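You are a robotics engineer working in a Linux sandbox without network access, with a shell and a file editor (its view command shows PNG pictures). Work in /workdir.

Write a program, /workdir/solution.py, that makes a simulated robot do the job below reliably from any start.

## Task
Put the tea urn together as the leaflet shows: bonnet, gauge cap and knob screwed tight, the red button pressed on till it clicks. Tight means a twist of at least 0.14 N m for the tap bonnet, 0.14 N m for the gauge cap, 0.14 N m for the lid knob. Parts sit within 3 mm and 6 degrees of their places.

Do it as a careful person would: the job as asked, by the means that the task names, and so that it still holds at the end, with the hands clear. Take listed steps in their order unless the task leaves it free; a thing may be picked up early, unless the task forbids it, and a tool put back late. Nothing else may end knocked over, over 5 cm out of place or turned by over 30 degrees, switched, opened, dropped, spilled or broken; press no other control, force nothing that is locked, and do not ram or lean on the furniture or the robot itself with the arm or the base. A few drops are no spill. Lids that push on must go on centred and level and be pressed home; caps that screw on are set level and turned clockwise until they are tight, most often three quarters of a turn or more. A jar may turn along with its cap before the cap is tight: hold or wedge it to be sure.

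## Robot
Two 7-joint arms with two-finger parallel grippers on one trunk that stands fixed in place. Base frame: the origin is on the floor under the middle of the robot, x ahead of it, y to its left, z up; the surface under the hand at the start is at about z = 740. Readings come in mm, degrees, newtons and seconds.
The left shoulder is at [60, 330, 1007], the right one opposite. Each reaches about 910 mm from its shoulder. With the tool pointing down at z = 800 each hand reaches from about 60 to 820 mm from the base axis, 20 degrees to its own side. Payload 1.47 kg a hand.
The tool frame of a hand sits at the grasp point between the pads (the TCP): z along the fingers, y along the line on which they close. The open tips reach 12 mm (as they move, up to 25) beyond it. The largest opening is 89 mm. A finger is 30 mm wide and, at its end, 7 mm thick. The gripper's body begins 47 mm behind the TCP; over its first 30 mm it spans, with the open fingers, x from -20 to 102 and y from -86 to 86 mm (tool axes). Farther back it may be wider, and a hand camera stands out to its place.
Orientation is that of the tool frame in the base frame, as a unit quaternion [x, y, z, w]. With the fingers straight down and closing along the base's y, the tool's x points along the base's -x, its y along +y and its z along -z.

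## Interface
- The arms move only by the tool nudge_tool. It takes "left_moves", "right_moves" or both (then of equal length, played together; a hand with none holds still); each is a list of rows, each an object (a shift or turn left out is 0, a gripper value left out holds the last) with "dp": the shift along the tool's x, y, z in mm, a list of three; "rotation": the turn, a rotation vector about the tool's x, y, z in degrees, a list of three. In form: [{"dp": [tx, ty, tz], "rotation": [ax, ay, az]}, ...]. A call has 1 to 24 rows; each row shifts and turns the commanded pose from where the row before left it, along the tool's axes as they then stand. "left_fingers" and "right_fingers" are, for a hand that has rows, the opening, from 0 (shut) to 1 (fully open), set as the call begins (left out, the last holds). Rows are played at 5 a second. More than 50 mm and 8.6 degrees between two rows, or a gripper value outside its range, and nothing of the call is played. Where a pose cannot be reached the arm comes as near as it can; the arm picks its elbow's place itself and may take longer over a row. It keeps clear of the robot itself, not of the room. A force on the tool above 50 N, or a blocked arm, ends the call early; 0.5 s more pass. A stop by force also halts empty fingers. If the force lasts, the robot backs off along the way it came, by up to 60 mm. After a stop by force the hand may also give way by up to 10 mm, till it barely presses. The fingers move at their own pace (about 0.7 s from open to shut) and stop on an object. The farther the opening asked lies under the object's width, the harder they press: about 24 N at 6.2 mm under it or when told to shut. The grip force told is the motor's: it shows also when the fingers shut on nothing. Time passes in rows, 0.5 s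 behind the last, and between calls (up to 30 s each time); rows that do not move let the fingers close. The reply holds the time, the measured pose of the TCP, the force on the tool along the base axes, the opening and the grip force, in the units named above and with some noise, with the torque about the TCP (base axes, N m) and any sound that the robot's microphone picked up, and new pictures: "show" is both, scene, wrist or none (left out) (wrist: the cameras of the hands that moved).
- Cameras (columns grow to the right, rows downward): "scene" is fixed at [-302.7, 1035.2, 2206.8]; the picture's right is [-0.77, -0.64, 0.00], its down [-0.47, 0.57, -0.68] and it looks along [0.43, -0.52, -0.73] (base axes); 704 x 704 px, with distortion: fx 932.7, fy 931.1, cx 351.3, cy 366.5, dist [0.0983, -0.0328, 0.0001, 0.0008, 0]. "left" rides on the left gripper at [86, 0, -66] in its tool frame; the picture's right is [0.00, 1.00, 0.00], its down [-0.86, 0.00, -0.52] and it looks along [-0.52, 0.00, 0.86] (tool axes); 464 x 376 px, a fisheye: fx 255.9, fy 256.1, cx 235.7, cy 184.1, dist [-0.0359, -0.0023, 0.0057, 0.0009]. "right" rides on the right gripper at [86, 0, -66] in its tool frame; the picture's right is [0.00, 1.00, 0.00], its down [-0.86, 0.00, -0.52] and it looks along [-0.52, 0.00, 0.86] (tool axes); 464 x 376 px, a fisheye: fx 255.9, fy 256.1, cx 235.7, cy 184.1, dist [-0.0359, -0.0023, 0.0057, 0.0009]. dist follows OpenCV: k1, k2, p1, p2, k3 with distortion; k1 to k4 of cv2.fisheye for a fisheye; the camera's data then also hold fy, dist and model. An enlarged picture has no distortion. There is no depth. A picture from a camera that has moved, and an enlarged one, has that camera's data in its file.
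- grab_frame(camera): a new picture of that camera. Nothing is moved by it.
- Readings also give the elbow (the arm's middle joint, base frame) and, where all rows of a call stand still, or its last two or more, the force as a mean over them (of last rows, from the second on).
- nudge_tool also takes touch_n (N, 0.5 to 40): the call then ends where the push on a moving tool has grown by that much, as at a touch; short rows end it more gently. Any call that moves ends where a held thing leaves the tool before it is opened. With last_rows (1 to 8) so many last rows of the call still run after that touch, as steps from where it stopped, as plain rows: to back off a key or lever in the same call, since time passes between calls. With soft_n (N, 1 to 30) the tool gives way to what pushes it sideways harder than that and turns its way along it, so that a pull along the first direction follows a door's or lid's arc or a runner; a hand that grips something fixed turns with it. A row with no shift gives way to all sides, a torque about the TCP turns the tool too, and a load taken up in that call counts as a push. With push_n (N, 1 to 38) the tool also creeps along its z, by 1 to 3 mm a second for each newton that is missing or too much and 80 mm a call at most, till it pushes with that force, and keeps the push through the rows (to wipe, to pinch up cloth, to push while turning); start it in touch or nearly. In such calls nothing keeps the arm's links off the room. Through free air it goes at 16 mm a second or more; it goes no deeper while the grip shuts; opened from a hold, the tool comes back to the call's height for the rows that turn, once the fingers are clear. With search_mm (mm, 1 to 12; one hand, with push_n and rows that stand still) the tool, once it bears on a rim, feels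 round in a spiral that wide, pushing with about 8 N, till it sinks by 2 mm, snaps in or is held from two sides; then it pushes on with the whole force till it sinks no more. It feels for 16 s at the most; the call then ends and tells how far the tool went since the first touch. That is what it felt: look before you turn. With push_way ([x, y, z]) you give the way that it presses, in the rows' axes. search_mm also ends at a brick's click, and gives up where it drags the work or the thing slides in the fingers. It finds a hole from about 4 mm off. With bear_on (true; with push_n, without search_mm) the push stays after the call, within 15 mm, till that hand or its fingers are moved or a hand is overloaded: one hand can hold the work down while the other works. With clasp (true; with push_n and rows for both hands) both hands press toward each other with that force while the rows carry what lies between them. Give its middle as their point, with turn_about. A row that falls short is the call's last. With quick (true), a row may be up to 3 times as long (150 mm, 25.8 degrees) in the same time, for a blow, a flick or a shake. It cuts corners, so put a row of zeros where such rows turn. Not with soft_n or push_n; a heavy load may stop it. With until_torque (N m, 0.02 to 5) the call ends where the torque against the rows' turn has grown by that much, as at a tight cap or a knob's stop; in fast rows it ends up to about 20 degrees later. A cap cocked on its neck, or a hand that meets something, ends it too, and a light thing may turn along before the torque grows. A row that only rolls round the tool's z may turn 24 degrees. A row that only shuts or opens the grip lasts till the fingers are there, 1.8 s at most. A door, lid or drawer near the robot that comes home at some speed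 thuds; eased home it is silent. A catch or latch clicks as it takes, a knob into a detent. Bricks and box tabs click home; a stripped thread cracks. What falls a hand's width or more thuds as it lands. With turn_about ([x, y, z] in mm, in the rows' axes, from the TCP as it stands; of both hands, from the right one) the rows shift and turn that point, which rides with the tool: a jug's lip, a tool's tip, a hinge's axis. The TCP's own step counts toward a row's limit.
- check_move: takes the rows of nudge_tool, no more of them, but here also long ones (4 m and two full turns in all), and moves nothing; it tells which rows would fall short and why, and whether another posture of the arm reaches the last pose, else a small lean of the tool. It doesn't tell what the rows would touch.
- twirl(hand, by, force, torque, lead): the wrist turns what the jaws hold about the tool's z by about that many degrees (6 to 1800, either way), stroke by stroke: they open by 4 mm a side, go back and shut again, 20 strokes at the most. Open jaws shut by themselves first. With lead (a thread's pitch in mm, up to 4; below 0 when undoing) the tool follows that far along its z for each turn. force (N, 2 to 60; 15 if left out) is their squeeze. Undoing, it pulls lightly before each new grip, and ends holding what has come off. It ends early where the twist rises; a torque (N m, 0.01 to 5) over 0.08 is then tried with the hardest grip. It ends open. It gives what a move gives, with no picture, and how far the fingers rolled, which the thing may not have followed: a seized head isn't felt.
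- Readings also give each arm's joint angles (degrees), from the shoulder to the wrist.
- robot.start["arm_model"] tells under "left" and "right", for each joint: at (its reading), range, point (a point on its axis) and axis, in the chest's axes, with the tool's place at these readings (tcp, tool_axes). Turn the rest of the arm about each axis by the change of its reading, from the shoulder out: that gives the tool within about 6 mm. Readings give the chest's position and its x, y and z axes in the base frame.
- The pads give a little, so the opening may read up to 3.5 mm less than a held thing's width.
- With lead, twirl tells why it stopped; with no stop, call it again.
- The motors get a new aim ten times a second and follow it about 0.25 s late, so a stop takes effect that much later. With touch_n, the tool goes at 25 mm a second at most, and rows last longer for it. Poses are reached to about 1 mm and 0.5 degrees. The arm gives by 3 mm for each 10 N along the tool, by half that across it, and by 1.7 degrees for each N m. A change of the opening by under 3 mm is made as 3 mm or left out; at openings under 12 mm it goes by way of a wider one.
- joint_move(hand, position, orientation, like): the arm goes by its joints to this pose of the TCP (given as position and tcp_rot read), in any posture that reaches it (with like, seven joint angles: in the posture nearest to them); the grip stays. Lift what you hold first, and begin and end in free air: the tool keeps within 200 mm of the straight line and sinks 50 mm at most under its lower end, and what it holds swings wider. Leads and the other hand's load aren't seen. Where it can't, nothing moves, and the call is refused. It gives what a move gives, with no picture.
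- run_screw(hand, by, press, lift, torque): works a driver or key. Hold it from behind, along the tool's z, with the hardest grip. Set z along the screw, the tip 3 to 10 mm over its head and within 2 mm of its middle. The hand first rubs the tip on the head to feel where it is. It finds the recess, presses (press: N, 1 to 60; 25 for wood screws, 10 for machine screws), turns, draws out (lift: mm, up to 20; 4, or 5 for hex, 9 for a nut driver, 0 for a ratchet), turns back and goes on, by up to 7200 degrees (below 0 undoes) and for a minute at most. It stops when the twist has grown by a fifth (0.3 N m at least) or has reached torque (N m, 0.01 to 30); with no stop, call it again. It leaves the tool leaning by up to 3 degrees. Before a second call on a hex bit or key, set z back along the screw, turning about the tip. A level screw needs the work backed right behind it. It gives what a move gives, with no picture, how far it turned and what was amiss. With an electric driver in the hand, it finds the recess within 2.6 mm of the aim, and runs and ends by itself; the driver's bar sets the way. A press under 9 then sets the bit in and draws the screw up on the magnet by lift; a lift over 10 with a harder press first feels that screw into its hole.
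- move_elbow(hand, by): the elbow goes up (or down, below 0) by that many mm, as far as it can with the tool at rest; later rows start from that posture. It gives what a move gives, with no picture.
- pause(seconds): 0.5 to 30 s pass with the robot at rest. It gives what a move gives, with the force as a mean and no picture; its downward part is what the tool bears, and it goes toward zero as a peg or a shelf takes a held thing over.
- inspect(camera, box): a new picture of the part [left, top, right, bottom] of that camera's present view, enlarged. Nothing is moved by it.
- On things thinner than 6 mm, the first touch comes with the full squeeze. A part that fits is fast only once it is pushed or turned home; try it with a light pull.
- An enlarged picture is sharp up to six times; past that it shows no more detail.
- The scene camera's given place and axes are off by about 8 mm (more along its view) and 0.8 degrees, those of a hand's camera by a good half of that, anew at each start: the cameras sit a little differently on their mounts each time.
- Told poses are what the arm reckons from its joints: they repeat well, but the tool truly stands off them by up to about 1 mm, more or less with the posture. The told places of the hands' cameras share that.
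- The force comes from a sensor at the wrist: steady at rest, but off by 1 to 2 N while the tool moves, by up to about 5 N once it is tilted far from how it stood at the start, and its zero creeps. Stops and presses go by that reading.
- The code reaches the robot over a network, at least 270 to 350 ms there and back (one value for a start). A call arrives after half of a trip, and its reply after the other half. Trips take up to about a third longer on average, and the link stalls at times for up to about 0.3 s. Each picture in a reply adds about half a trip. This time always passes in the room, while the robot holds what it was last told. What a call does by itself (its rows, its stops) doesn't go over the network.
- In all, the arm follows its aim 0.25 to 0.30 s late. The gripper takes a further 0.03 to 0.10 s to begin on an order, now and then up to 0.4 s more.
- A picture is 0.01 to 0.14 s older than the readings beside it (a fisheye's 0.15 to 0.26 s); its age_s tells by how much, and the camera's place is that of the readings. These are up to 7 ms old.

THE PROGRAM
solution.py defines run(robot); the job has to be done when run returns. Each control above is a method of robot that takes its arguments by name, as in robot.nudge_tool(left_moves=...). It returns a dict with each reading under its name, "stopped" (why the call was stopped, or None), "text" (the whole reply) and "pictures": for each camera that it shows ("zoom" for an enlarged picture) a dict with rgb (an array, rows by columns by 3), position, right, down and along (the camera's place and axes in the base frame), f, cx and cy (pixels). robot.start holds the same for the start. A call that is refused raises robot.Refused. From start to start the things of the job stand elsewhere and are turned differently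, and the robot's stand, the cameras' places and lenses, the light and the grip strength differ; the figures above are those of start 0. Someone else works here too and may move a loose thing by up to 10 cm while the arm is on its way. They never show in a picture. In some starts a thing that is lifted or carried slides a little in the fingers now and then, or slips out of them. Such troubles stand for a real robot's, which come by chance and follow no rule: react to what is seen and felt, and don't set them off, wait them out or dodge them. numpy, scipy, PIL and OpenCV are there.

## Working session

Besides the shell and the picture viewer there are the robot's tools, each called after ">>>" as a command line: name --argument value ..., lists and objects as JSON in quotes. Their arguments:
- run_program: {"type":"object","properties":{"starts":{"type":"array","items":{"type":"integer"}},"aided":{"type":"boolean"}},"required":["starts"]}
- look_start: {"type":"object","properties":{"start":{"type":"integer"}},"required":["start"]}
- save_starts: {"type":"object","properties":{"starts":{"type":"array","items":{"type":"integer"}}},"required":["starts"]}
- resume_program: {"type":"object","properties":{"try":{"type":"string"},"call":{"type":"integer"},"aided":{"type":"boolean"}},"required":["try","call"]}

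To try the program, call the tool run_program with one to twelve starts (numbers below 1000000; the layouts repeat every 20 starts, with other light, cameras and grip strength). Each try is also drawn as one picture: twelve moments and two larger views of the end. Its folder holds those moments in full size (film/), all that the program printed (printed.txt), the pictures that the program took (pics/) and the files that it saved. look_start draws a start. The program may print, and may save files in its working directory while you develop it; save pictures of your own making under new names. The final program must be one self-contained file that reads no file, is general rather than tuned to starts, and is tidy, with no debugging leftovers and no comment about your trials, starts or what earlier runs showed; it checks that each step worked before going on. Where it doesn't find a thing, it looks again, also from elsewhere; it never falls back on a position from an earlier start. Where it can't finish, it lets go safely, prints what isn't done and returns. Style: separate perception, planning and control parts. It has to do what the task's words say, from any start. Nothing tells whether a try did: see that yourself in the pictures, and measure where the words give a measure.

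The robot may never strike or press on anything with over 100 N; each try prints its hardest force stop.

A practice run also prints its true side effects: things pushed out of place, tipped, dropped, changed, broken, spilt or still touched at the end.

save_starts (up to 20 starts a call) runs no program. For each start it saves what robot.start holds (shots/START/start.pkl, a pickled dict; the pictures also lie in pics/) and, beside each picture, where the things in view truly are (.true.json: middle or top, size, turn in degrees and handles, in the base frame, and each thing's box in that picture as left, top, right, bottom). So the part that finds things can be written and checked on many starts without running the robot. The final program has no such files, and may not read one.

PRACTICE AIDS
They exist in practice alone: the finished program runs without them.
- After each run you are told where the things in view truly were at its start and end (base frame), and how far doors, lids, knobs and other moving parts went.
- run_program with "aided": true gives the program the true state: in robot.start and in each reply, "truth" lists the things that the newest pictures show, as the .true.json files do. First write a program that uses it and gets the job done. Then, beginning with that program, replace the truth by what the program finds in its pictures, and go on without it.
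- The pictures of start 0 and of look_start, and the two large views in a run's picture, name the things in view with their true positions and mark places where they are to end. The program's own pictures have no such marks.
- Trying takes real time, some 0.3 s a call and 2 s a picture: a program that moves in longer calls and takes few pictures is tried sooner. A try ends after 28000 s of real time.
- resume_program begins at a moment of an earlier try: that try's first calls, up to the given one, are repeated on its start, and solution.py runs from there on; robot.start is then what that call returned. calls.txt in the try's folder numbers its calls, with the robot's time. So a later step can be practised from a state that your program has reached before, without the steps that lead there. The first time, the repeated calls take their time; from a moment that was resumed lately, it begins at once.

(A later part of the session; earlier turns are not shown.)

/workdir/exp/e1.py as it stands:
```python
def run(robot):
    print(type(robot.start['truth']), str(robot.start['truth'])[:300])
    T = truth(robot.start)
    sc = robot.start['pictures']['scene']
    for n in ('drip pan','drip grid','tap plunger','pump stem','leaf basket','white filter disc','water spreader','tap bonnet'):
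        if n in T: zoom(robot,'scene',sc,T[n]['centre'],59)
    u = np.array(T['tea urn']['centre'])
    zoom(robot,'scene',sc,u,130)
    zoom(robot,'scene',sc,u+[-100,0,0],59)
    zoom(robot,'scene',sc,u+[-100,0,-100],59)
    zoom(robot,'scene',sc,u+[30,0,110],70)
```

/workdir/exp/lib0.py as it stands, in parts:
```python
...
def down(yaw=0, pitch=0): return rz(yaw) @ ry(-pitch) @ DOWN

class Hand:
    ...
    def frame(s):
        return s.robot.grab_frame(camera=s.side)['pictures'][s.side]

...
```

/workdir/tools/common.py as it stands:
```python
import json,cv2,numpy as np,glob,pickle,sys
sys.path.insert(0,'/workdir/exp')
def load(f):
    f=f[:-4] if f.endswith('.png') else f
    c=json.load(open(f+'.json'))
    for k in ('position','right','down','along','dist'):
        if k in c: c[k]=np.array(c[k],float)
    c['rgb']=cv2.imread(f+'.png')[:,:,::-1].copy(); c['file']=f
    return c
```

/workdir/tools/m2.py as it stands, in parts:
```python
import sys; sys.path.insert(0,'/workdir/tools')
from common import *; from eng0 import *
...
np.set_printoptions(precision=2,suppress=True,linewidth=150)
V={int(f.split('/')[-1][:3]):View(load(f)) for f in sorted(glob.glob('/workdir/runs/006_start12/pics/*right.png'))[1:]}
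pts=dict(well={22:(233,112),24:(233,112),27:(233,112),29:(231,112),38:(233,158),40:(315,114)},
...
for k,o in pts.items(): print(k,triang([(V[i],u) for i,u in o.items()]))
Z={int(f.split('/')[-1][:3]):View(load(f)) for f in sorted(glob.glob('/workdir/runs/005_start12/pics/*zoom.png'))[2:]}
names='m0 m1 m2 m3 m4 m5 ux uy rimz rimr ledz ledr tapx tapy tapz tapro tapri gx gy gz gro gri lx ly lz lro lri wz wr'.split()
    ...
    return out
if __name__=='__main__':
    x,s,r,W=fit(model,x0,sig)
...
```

View /workdir/view/a.png

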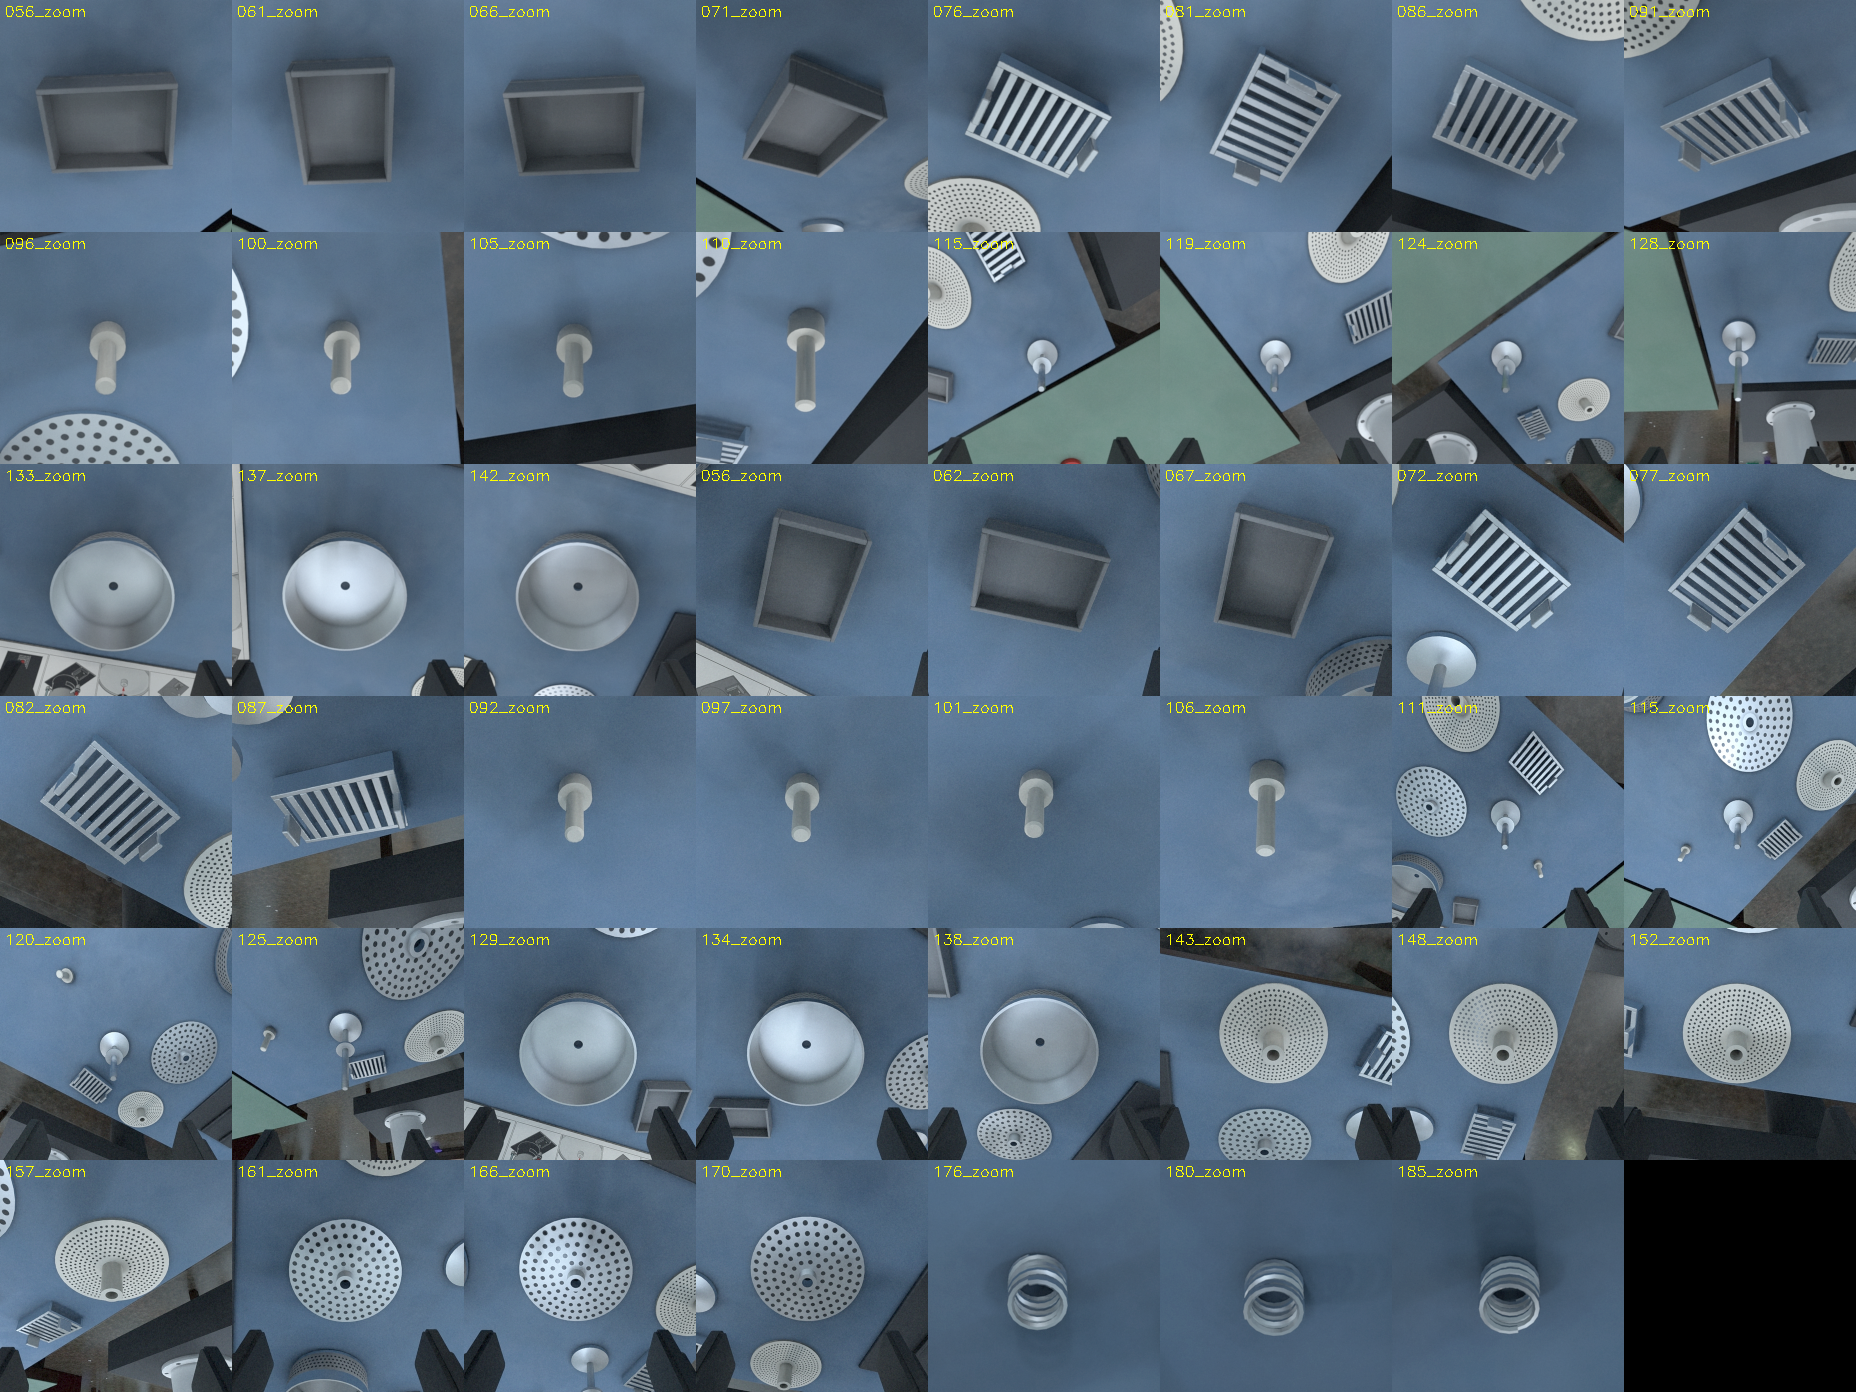

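```bash
cd /workdir; cat > src/00_geometry.py <<'E'
"""Puts the tea urn together in the leaflet's order.

Parts of this file: geometry, models, perception, planning, control, the job.
Units are mm, degrees, newtons and N m. A pose is a 4 x 4 matrix in the base frame.
"""
import itertools
import math
from dataclasses import dataclass, field

import cv2
import numpy as np
from scipy.spatial.transform import Rotation

# ======================================================================================
# Geometry
# ======================================================================================

UP = np.array([0.0, 0.0, 1.0])


def shift(x=0.0, y=0.0, z=0.0):
    pose = np.eye(4)
    pose[:3, 3] = x, y, z
    return pose


def turn(x=0.0, y=0.0, z=0.0):
    """The turn given by a rotation vector in degrees."""
    pose = np.eye(4)
    pose[:3, :3] = cv2.Rodrigues(np.radians([x, y, z]))[0]
    return pose


def nudge(values):
    """The pose of six values: a shift and a rotation vector."""
    return shift(*values[:3]) @ turn(*values[3:6])


def inverse(pose):
    return np.linalg.inv(pose)


def apply(pose, points):
    return np.asarray(points, float) @ pose[:3, :3].T + pose[:3, 3]


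def place_of(pose):
    return pose[:3, 3].copy()


def rotation_of(pose):
    return np.degrees(Rotation.from_matrix(pose[:3, :3]).as_rotvec())


def yaw_of(pose):
    return math.degrees(math.atan2(pose[1, 0], pose[0, 0]))


def tilt_of(pose):
    return math.degrees(math.acos(np.clip(pose[2, 2], -1, 1)))


def wrap(angle, period=360.0):
    return (angle + period / 2) % period - period / 2


def norm(vector):
    return float(np.linalg.norm(vector))


def unit(vectors):
    return vectors / (np.linalg.norm(vectors, axis=-1, keepdims=True) + 1e-12)


def blend(first, second, share):
    """The pose that lies this share of the straight way from one pose to another."""
    pose = first @ turn(*(share * rotation_of(inverse(first) @ second)))
    pose[:3, 3] = (1 - share) * first[:3, 3] + share * second[:3, 3]
    return pose


def attitude(yaw, pitch=0.0):
    """Fingers down. At yaw 0 the camera is on the robot's side; pitch leans the hand to that side."""
    return turn(z=yaw) @ turn(y=180 - pitch)


@dataclass(frozen=True)
class Tube:
    """An upright cylinder, hollow if it has an inner radius."""
    outer: float
    low: float
    high: float
    inner: float = 0.0
    at: tuple = (0.0, 0.0)

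    def distance(self, points):
        radius = np.hypot(points[..., 0] - self.at[0], points[..., 1] - self.at[1])
        across = np.maximum(radius - self.outer, self.inner - radius) if self.inner else radius - self.outer
        along = np.maximum(self.low - points[..., 2], points[..., 2] - self.high)
        return np.hypot(np.maximum(across, 0), np.maximum(along, 0)) + np.minimum(np.maximum(across, along), 0)

    def skin(self, step):
        return np.vstack([circle(self.outer, z, self.at, step)[:, :3] for z in spaced(self.low, self.high, step)])


@dataclass(frozen=True)
class Block:
    """A box given by its spans along x, y and z."""
    x: tuple
    y: tuple
    z: tuple

    def distance(self, points):
        spans = np.sort([self.x, self.y, self.z])
        beyond = np.maximum(spans[:, 0] - points, points - spans[:, 1])
        return np.linalg.norm(np.maximum(beyond, 0), axis=-1) + np.minimum(beyond.max(axis=-1), 0)

    def skin(self, step):
        points = np.array(list(itertools.product(*(spaced(*span, step) for span in (self.x, self.y, self.z)))))
        return points[self.distance(points) > -1e-6]


def spaced(first, last, step):
    return np.linspace(first, last, math.ceil(abs(last - first) / step) + 1)


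def circle(radius, z, at=(0.0, 0.0), step=None):
    """Edge points of a level circle, as rows of place and direction."""
    count = math.ceil(2 * math.pi * radius / step) if step else int(24 + radius)
    angle = np.arange(count) * 2 * math.pi / count
    cos, sin = np.cos(angle), np.sin(angle)
    return np.stack([at[0] + radius * cos, at[1] + radius * sin, 0 * cos + z, -sin, cos, 0 * cos], axis=1)


def segment(first, last):
    first, last = np.array(first, float), np.array(last, float)
    count = int(4 + norm(last - first) / 4)
    shares = np.linspace(0.1, 0.9, count)[:, None]
    return np.hstack([first + shares * (last - first), np.tile(unit(last - first), (count, 1))])


def rectangle(x, y, z):
    corners = [(x[0], y[0], z), (x[1], y[0], z), (x[1], y[1], z), (x[0], y[1], z)]
    return np.vstack([segment(corners[i - 1], corners[i]) for i in range(4)])


@dataclass(frozen=True)
class Shape:
    """Solids (they hide things and are kept clear of) and the edges that show in pictures.

    Flanks are cylinders whose two outlines show, wherever the eye is.
    """
    solids: list
    edges: list = ()
    flanks: list = ()

    def distance(self, points):
        return np.min([solid.distance(points) for solid in self.solids], axis=0)

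    def skin(self, step=8.0):
        return np.vstack([solid.skin(step) for solid in self.solids])

    def outline(self, eye):
        """The edge points that an eye at this place in the shape's frame would look for."""
        rows = list(self.edges)
        for flank in self.flanks:
            towards = eye[:2] - flank.at
            lean = math.acos(min(1.0, flank.outer / max(norm(towards), 1e-6)))
            for angle in math.atan2(towards[1], towards[0]) + np.array([-lean, lean]):
                x, y = flank.at[0] + flank.outer * math.cos(angle), flank.at[1] + flank.outer * math.sin(angle)
                rows.append(segment((x, y, flank.low), (x, y, flank.high)))
        return np.vstack(rows)

    def hides(self, points, eye):
        """Which points this shape hides from the eye, all in its own frame."""
        ways = unit(eye - points)
        ends = np.linalg.norm(eye - points, axis=1) - 5
        gone, hidden = np.full(len(points), 1.0), np.zeros(len(points), bool)
        for _ in range(40):
            clear = self.distance(points + gone[:, None] * ways)
            hidden |= (clear < -0.15) & (gone < ends)
            gone += np.maximum(clear, 0.7)
        return hidden
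E
cat > exp/percep_a.py <<'E'
class View:
    """One picture with its camera."""

    def __init__(self, picture, mount=None, blockers=()):
        self.rgb = picture["rgb"]
        self.fisheye = picture.get("model") == "fisheye"
        self.focal = np.array([picture["f"], picture.get("fy", picture["f"])])
        self.centre = np.array([picture["cx"], picture["cy"]])
        self.bend = picture.get("dist")
        self.told = shift(*picture["position"])
        self.told[:3, :3] = Rotation.from_matrix(np.stack([picture[k] for k in ("right", "down", "along")], 1)).as_matrix()
        self.pose = self.told if mount is None else self.told @ mount
        self.blockers = list(blockers)
        self.grain = 1.0 if self.fisheye else 1.6
        self.image = cv2.GaussianBlur(np.sqrt(self.rgb.astype(np.float32) * 255), (0, 0), 0.75 * self.grain)
        steps = np.linalg.norm(self.image[:, 1:] - self.image[:, :-1], axis=2)
        self.noise = max(float(np.percentile(steps, 35)), 0.3)

    def pixels(self, points):
        """Where points given in the camera's frame show."""
        if self.fisheye:
            off = np.hypot(points[..., 0], points[..., 1]) + 1e-9
            angle = np.arctan2(off, points[..., 2])
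            flat = points[..., :2] * (angle * np.polyval([*self.bend[::-1], 1], angle ** 2) / off)[..., None]
        else:
            flat = points[..., :2] / np.maximum(points[..., 2:], 1.0)
        return flat * self.focal + self.centre

    def project(self, points):
        return self.pixels(apply(inverse(self.pose), points))

    def inside(self, pixels, margin=3):
        height, width = self.rgb.shape[:2]
        within = (pixels > margin).all(-1) & (pixels < (width - 1 - margin, height - 1 - margin)).all(-1)
        return within & (np.linalg.norm(pixels - self.centre, axis=-1) < 250) if self.fisheye else within

    def edge_points(self, shape, pose):
        """The shape's edge points, in its own frame, that this view should show."""
        eye = apply(inverse(pose), place_of(self.pose))
        rows = shape.outline(eye)
        rows = rows[self.inside(self.project(apply(pose, rows[:, :3])))]
        for blocker, where in [(shape, pose), *self.blockers]:
            back = inverse(where)
            rows = rows[~blocker.hides(apply(back @ pose, rows[:, :3]), apply(back, place_of(self.pose)))]
        return rows

    def nearest_edges(self, pixels, normals, reach):
        """How far along each normal the best edge lies, and how far it stands out of the noise."""
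        offsets = np.arange(-reach - 1, reach + 1.01, 0.5) * self.grain
        spots = (pixels[:, None] + normals[:, None] * offsets[:, None]).astype(np.float32)
        along = np.stack([-normals[:, 1], normals[:, 0]], 1)[:, None].astype(np.float32) * self.grain
        profile = sum(cv2.remap(self.image, spots + k * along, None, cv2.INTER_CUBIC, borderMode=cv2.BORDER_REPLICATE)
                      for k in (-1, 0, 1)) / 3
        slope = np.linalg.norm(profile[:, 2:] - profile[:, :-2], axis=2) / self.grain
        before, here, after, offsets = slope[:, :-2], slope[:, 1:-1], slope[:, 2:], offsets[2:-2]
        merit = here * (here >= after) * (here > before) * np.exp(-0.5 * (offsets / (0.6 * reach * self.grain)) ** 2)
        best = np.arange(len(pixels)), merit.argmax(axis=1)
        fine = 0.25 * (before[best] - after[best]) / np.minimum(before[best] - 2 * here[best] + after[best], -1e-6)
        found = merit[best] > 0
        return (offsets[best[1]] / self.grain + fine) * found, here[best] * found / self.noise


@dataclass
class Fit:
    values: np.ndarray
    doubt: np.ndarray
    support: float


def fit_edges(sightings, model, spread, reaches=(6, 4, 3, 2, 1.5)):
    """Finds the values for which the shapes' edges lie on the edges in the pictures.

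    Sightings are pairs of view and shape. model(values) sets the views' poses, if it has a say in
    them, and gives each shape's pose. The values start at zero and are expected within their spread.
    """
    spread = np.array(spread, float)
    values = np.zeros(len(spread))

    def project(trial, ahead=0.0):
        return [view.project(apply(pose, rows[:, :3] + ahead * rows[:, 3:])) / view.grain
                for (view, _), pose, rows in zip(sightings, model(trial), edges)]

    for reach in reaches:
        edges = [view.edge_points(shape, pose) for (view, shape), pose in zip(sightings, model(values))]
        if sum(map(len, edges)) < 12:
            return Fit(values, spread, 0.0)
        pixels = project(values)
        normals = [unit(ahead - here)[:, ::-1] * (1, -1) for here, ahead in zip(pixels, project(values, 0.1))]
        found = [view.nearest_edges(here * view.grain, normal, reach)
                 for (view, _), here, normal in zip(sightings, pixels, normals) if len(here)]
        offsets, strengths = (np.concatenate(column) for column in zip(*found))
        pixels, normals = np.vstack(pixels), np.vstack(normals)
        slopes = np.stack([((np.vstack(project(values + step)) - pixels) * normals).sum(1) / 0.01
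                           for step in 0.01 * np.eye(len(values))], axis=1)
        trust = np.clip(strengths / 3 - 0.6, 0, 1)
        step = np.zeros(len(values))
        for _ in range(6):
            misses = offsets - slopes @ step
            weights = trust / (1 + (misses / (0.25 * reach)) ** 2) ** 2
            normal_matrix = slopes.T @ (slopes * weights[:, None]) + np.diag(spread ** -2)
            step = np.linalg.solve(normal_matrix, slopes.T @ (weights * offsets) - values / spread ** 2)
        values = values + step
    model(values)
    return Fit(values, np.sqrt(np.diag(np.linalg.inv(normal_matrix))), float(np.mean(trust * (abs(misses) < 0.9))))
E
cat > tools/dims.py <<'E'
import sys; sys.path.insert(0,'/workdir/tools')
from common import *
exec(open('/workdir/src/00_geometry.py').read()); exec(open('/workdir/exp/percep_a.py').read())
np.set_printoptions(precision=2,suppress=True,linewidth=150)
TAP=(-140,0);GA=(0,-110)
URN=Shape([Tube(83.5,230,251,81),Tube(75,110,232,72),Tube(83.5,228,232,72),Tube(13,112,145,9.5,TAP),Tube(11,236,256,7.2,GA)],
  [circle(83.5,251),circle(72,232),circle(12.7,145,TAP),circle(9.8,145,TAP),circle(11,256,GA),circle(7.2,256,GA)])
def calib(files,u):
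    V=[View(load(f)) for f in files]
    def model(x):
        for v in V: v.pose=v.told@nudge(x[:6])
        return [shift(u[0]+x[6],u[1]+x[7],740)@turn(z=x[8])]*len(V)
    f=fit_edges([(v,URN) for v in V],model,[6,6,6,.6,.6,.6,5,5,2],(20,16,12,8,6,4,3,2,1.5,1.5)); print(f); return nudge(f.values[:6])
def overlay(items,out='/workdir/view/a.png',cols=4,k=1.0):
    ims=[]
    for v,sh,po in items:
        im=cv2.resize(np.sqrt(v.rgb[:,:,::-1]*255.).astype(np.uint8),None,fx=k,fy=k)
        for u in v.project(apply(po,v.edge_points(sh,po)[:,:3])): cv2.circle(im,tuple((((u+.5)*k-.5)*16).astype(int)),12,(0,0,255),-1,16,4)
        n=int(464*k); b=np.zeros((n,n,3),np.uint8); b[:im.shape[0],:im.shape[1]]=im[:n,:n]; ims.append(b)
    while len(ims)%cols: ims.append(ims[0]*0)
    cv2.imwrite(out,np.vstack([np.hstack(ims[i:i+cols]) for i in range(0,len(ims),cols)]))
def dims(name,make,d0,groups):
    """groups: list of (views,x,y,yaw)"""
    keys=list(d0); d=dict(d0); P=[shift(x,y,740)@turn(z=a) for _,x,y,a in groups]
    for reach in (8,6,4,3,2,2,1.5,1.5):
        O=[];J=[];W=[]
        for gi,(vs,*_) in enumerate(groups):
            for v in vs:
                eye=apply(inverse(P[gi]),place_of(v.pose)); sh=make(**d); rows=sh.outline(eye)
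                ok=v.inside(v.project(apply(P[gi],rows[:,:3])))&~sh.hides(rows[:,:3],eye)
                pr=lambda r,po:v.project(apply(po,r))/v.grain
                u=pr(rows[ok,:3],P[gi]); n=unit(pr(rows[ok,:3]+.1*rows[ok,3:],P[gi])-u)[:,::-1]*(1,-1)
                o,s=v.nearest_edges(u*v.grain,n,reach); j=np.zeros((len(u),len(keys)+3*len(groups)))
                for i,k in enumerate(keys):
                    for e in (1e-3,-1e-3):
                        r2=make(**{**d,k:d[k]+e}).outline(eye)
                        if len(r2)==len(rows): break
                    j[:,i]=((pr(r2[ok,:3],P[gi])-u)*n).sum(1)/e
                for i,dl in enumerate((shift(x=.01),shift(y=.01),turn(z=.01))): j[:,len(keys)+3*gi+i]=((pr(rows[ok,:3],P[gi]@dl)-u)*n).sum(1)/.01
                O.append(o);J.append(j);W.append(np.clip(s/3-.6,0,1))
        O,J,W=np.concatenate(O),np.vstack(J),np.concatenate(W); st=np.zeros(J.shape[1])
        for _ in range(6):
            m=O-J@st; w=W/(1+(m/(.25*reach))**2)**2; st=np.linalg.solve(J.T@(J*w[:,None])+np.eye(len(st))*3,J.T@(w*O))
        for i,k in enumerate(keys): d[k]+=st[i]
        for gi in range(len(groups)): s=st[len(keys)+3*gi:]; P[gi]=P[gi]@shift(s[0],s[1])@turn(z=s[2])
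    print(name,' '.join('%s=%.2f'%kv for kv in d.items()),'sup %.2f'%np.mean(W*(abs(m)<.9)),[ (place_of(p)[:2]-g[1:3]) for p,g in zip(P,groups)])
    return [(v,make(**d),p) for (vs,*_),p in zip(groups,P) for v in vs]
def F(run,ids): return [glob.glob(f'/workdir/runs/{run}/pics/{i:03d}_*.png')[0] for i in ids]
A='008_start12';B='008_start0'
M={('A','l'):calib(F(A,(19,21,24,26)),(460,-50)),('A','r'):calib(F(A,(42,44,47,49)),(460,-50)),('B','l'):calib(F(B,(18,21,23,26)),(560,50)),('B','r'):calib(F(B,(42,45,47,50)),(560,50))}
def VS(run,m,ids): return [View(load(f),M[m]) for f in F(run,ids)]
if __name__=='__main__':
    Al,Bl,Br,Ar=('A','l'),('B','l'),('B','r'),('A','r'); it=[]
    def pan(a,b,h,ai,bi): return Shape([Block((-a,a),(-b,b),(0,3)),Block((ai,a),(-b,b),(0,h)),Block((-a,-ai),(-b,b),(0,h)),Block((-a,a),(bi,b),(0,h)),Block((-a,a),(-b,-bi),(0,h))],[rectangle((-a,a),(-b,b),h),rectangle((-ai,ai),(-bi,bi),h),rectangle((-a,a),(-b,b),0)])
    it+=dims('pan',pan,dict(a=37.5,b=28,h=20,ai=34.5,bi=25),[(VS(A,Al,(56,61,66,71)),499,388,130),(VS(B,Bl,(56,62,67)),683,403,202)])[3:4]
    def grid(a,b,h,ti,to,tw,th): return Shape([Block((-a,a),(-b,b),(h-2,h)),Block((-a,a),(b-3,b),(0,h)),Block((-a,a),(-b,3-b),(0,h)),Block((ti,to),(-tw,tw),(h,th)),Block((-to,-ti),(-tw,tw),(h,th))],
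       [rectangle((-a,a),(-b,b),h),rectangle((ti,to),(-tw,tw),th),rectangle((-to,-ti),(-tw,tw),th)]+[segment((-a,s*b,0),(a,s*b,0)) for s in (1,-1)])
    it+=dims('grid',grid,dict(a=33.5,b=24,h=16,ti=30.5,to=33.5,tw=10,th=27),[(VS(A,Al,(76,81,86,91)),272,305,265),(VS(B,Bl,(72,77,82,87)),343,351,81)])[1:4:2]
    def pl(r,h,rs,hs): return Shape([Tube(r,0,h),Tube(rs,0,hs)],[circle(r,0),circle(r,h),circle(rs,hs)],[Tube(r,0,h),Tube(rs,h,hs)])
    it+=dims('plunger',pl,dict(r=8,h=12,rs=4,hs=46),[(VS(A,Al,(96,100,105,110)),241,170,0),(VS(B,Bl,(92,97,101,106)),479,464,0)])[3:4]
    def st(r,h,rc,hc,rs,hs,rt): return Shape([Tube(r,0,h),Tube(rc,hc-3,hc),Tube(rs,0,hs-4),Tube(rt,0,hs)],[circle(r,h),circle(rc,hc),circle(rt,hs)],[Tube(rs,12,hc-3),Tube(rs,hc,hs-4)])
    it+=dims('stem',st,dict(r=25,h=4,rc=13,hc=55,rs=4.5,hs=122,rt=3),[(VS(A,Al,(115,119,124,128)),299,455,0),(VS(B,Bl,(111,115,120,125)),431,355,0)])[3:4]
    def ba(r,h,ri,rh,hf): return Shape([Tube(r,0,h,ri),Tube(r,0,hf,rh)],[circle(r,h),circle(ri,h),circle(rh,hf),circle(r,0)])
    it+=dims('basket',ba,dict(r=55,h=45,ri=53,rh=5.5,hf=3),[(VS(A,Al,(133,137,142)),557,153,0),(VS(B,Bl,(129,134,138)),645,268,0)])[:1]
    def di(r,h,ro,ri,hh): return Shape([Tube(r,0,h,ri),Tube(ro,0,hh,ri)],[circle(r,h),circle(ro,hh),circle(ri,hh)],[Tube(ro,h,hh)])
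    it+=dims('filter',di,dict(r=48,h=3,ro=9,ri=5.5,hh=32),[(VS(B,Bl,(143,148,152,157)),344,230,0)])[3:]
    it+=dims('spreader',di,dict(r=55.5,h=3,ro=9,ri=5.5,hh=16),[(VS(B,Bl,(161,166,170)),485,243,0)])[:1]
    def sp(r,ri,h,h0): return Shape([Tube(r,0,h,ri)],[circle(r,h),circle(ri,h),circle(r,h0)],[Tube(r,1,h-1)])
    it+=dims('spring',sp,dict(r=7.4,ri=5.6,h=12,h0=1),[(VS(B,Br,(176,180,185)),573,-245,0),(VS('005_start12',Ar,(74,)),288,-269,0)])[:1]
    def cy(r,h,rt): return Shape([Tube(r,0,h-1),Tube(rt,0,h)],[circle(rt,h),circle(r,0)],[Tube(r,1,h-1)])
    it+=dims('button',cy,dict(r=11,h=14,rt=10.5),[(VS('005_start12',Ar,(61,)),440,-416,0)])
    it+=dims('cap',cy,dict(r=15,h=28,rt=14.5),[(VS('005_start12',Ar,(42,18)),652,-200,0)])[:1]
    def bo(r,h,rt,rh): return Shape([Tube(r,0,h-1,rh),Tube(rt,0,h,rh)],[circle(rt,h),circle(r,0),circle(rh,h)],[Tube(r,1,h-1)])
    it+=dims('bonnet',bo,dict(r=17,h=16,rt=16.5,rh=4.7),[(VS('005_start12',Ar,(68,)),245,-218,0)])
    overlay(it)
E
python3 tools/dims.py
```

```text
Fit(values=array([ 4.14, -1.97,  2.98,  0.36, -0.17, -0.05,  0.12, -0.83,  0.16]), doubt=array([0.32, 0.27, 0.1 , 0.07, 0.08, 0.11, 0.06, 0.07, 0.13]), support=0.9020777344703674)
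Fit(values=array([ 2.21,  5.31,  7.7 , -0.26,  0.2 ,  0.64, -0.33,  0.15,  0.24]), doubt=array([0.45, 0.31, 0.09, 0.08, 0.12, 0.11, 0.07, 0.07, 0.14]), support=0.8793709874153137)
Fit(values=array([ 4.34,  3.07, -6.62, -0.52, -0.19,  0.3 ,  1.8 , -0.52,  0.12]), doubt=array([0.34, 0.33, 0.11, 0.08, 0.09, 0.12, 0.06, 0.08, 0.13]), support=0.893254816532135)
Fit(values=array([ 1.25, -1.31, -4.06,  0.66, -0.19, -0.17,  1.33, -0.49, -0.09]), doubt=array([0.42, 0.28, 0.1 , 0.07, 0.1 , 0.1 , 0.06, 0.07, 0.12]), support=0.9266374707221985)
pan a=37.29 b=27.83 h=20.52 ai=34.50 bi=24.90 sup 0.71 [array([ 0.84, -1.81]), array([ 0.94, -0.37])]
grid a=33.54 b=23.92 h=14.06 ti=29.51 to=33.36 tw=7.71 th=26.96 sup 0.71 [array([ 0.74, -1.67]), array([ 1.42, -1.47])]
plunger r=8.20 h=11.81 rs=4.00 hs=45.10 sup 0.67 [array([-0.07, -0.57]), array([0.96, 0.05])]
stem r=25.17 h=5.30 rc=13.09 hc=55.08 rs=4.51 hs=122.21 rt=3.01 sup 0.94 [array([ 1.19, -1.44]), array([ 1.2, -1.5])]
basket r=54.89 h=45.62 ri=54.91 rh=4.79 hf=4.22 sup 0.88 [array([ 0.35, -1.36]), array([1.65, 0.47])]
filter r=49.26 h=2.96 ro=8.99 ri=4.99 hh=32.59 sup 0.76 [array([ 1.25, -0.73])]
spreader r=56.95 h=3.75 ro=8.88 ri=4.93 hh=17.03 sup 0.93 [array([ 1.64, -0.31])]
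spring r=7.11 ri=5.36 h=12.87 h0=1.60 sup 0.59 [array([ 0.49, -0.39]), array([-1.01,  0.38])]
button r=11.13 h=12.60 rt=10.58 sup 0.75 [array([1.19, 1.28])]
cap r=15.78 h=24.87 rt=15.34 sup 0.66 [array([2.04, 1.16])]
bonnet r=17.40 h=14.93 rt=16.23 rh=4.52 sup 0.75 [array([0.61, 0.98])]
```

View /workdir/view/a.png

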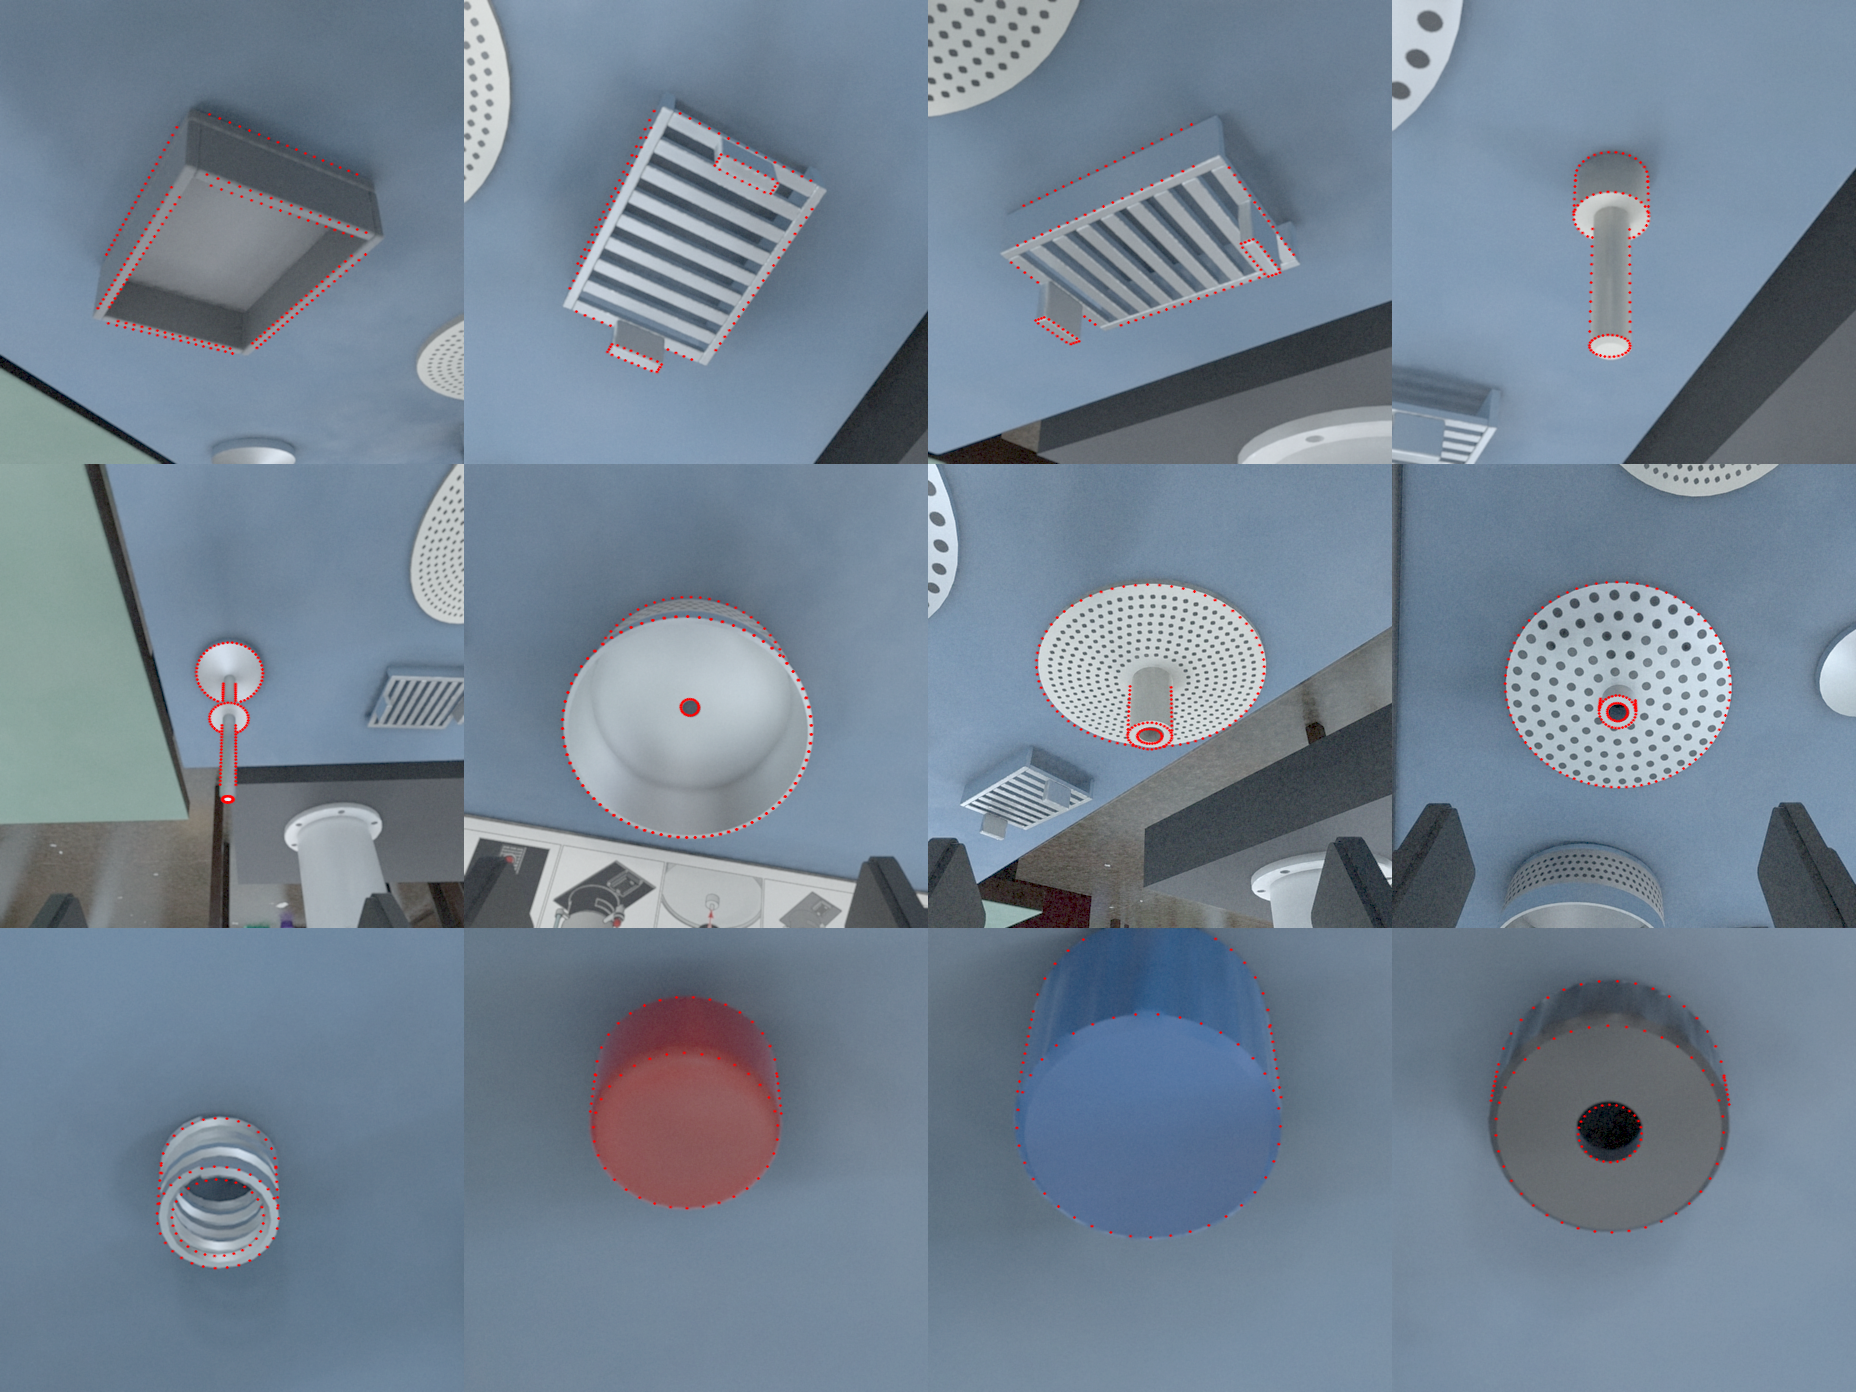

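```bash
cd /workdir; cat > tools/dims2.py <<'E'
exec(open('/workdir/tools/dims.py').read().replace("if __name__=='__main__'","if 0"))
Al,Bl,Br,Ar=('A','l'),('B','l'),('B','r'),('A','r'); it=[]
C='006_start12';D='005_start12'
def plate(f,w,h,ri,ro,rf,rb,rh):
    return Shape([Block((f,85),(-w,w),(0,h)),Block((rf,rb+5),(ri,ro),(h,rh)),Block((rf,rb+5),(-ro,-ri),(h,rh)),Block((rb,rb+5),(-ro,ro),(h,rh)),Tube(75,0,250),Tube(13,110,145,0,TAP),Block((-140,0),(-7,7),(115,130))],
      [segment((f,-w,h),(f,w,h)),segment((f,-w,h),(-40,-w,h)),segment((f,w,h),(-40,w,h))]+[segment((rf,y,rh),(rb,y,rh)) for y in (ri,ro,-ri,-ro)]+[segment((rb,-ri,z),(rb,ri,z)) for z in (h,rh)]+[segment((rf,s*ri,rh),(rf,s*ro,rh)) for s in (1,-1)]+[circle(12.7,145,TAP),circle(9.8,145,TAP)])
it+=dims('plate',plate,dict(f=-185,w=80,h=6,ri=29,ro=34,rf=-176,rb=-100,rh=11),[(VS(D,Ar,(30,29))+VS(C,Ar,(54,52,49,46,56)),460,-50,0)])[:3]
def lid(r,h,rb,hb,rs,hs): return Shape([Tube(r,0,h),Tube(rb,0,hb),Tube(rs,0,hs)],[circle(r,h),circle(rb,hb),circle(rs,hs)],[Tube(rb,hb-10,hb),Tube(rs,hb,hs)])
it+=dims('lid',lid,dict(r=79.5,h=3,rb=10,hb=27,rs=3,hs=39),[(VS(D,Ar,(55,))+VS(C,Ar,(54,52,61,40,59)),437,-280,0)])[:2]
def ring(r,ri,h): return Shape([Tube(r,0,h,ri)],[circle(r,h),circle(ri,h),circle(r,0),circle(ri,0)])
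it+=dims('ring',ring,dict(r=79.5,ri=72,h=10),[(VS(A,Ar,(32,35,40)),341,-548,0),(VS(B,Br,(32,35,40 if 0 else 39)),425,-421,0)])[:1]
def tube(a,h,r,ri,ht): return Shape([Block((-a,a),(-a,a),(0,h)),Tube(r,0,ht,ri)],[rectangle((-a,a),(-a,a),h),circle(r,ht),circle(ri,ht)],[Tube(r,h,ht)])
it+=dims('tube',tube,dict(a=25,h=35,r=6,ri=4,ht=160),[(VS(D,Ar,(36,))+VS(C,Ar,(61,43)),585,-374,0)])[:1]
def cy(r,h,rt): return Shape([Tube(r,0,h-1),Tube(rt,0,h)],[circle(rt,h),circle(r,0)],[Tube(r,1,h-1)])
it+=dims('knob',cy,dict(r=18,h=22,rt=17),[(VS(B,Br,(32,35,37,39)),603,-192,0)])[2:3]
overlay(it)
E
python3 tools/dims2.py | tail -5
```

```text
plate f=-186.41 w=86.02 h=5.15 ri=31.68 ro=31.68 rf=-179.39 rb=-100.28 rh=11.87 sup 0.77 [array([0.56, 1.17])]
lid r=80.02 h=3.30 rb=9.78 hb=29.51 rs=2.52 hs=39.75 sup 0.80 [array([0.02, 1.49])]
ring r=79.67 ri=71.76 h=11.13 sup 0.86 [array([-0.49,  0.74]), array([-0.87,  0.53])]
tube a=25.49 h=34.44 r=6.20 ri=2.57 ht=159.72 sup 0.86 [array([0.37, 0.85])]
knob r=16.68 h=20.95 rt=18.28 sup 0.80 [array([ 0.1 , -0.87])]
```

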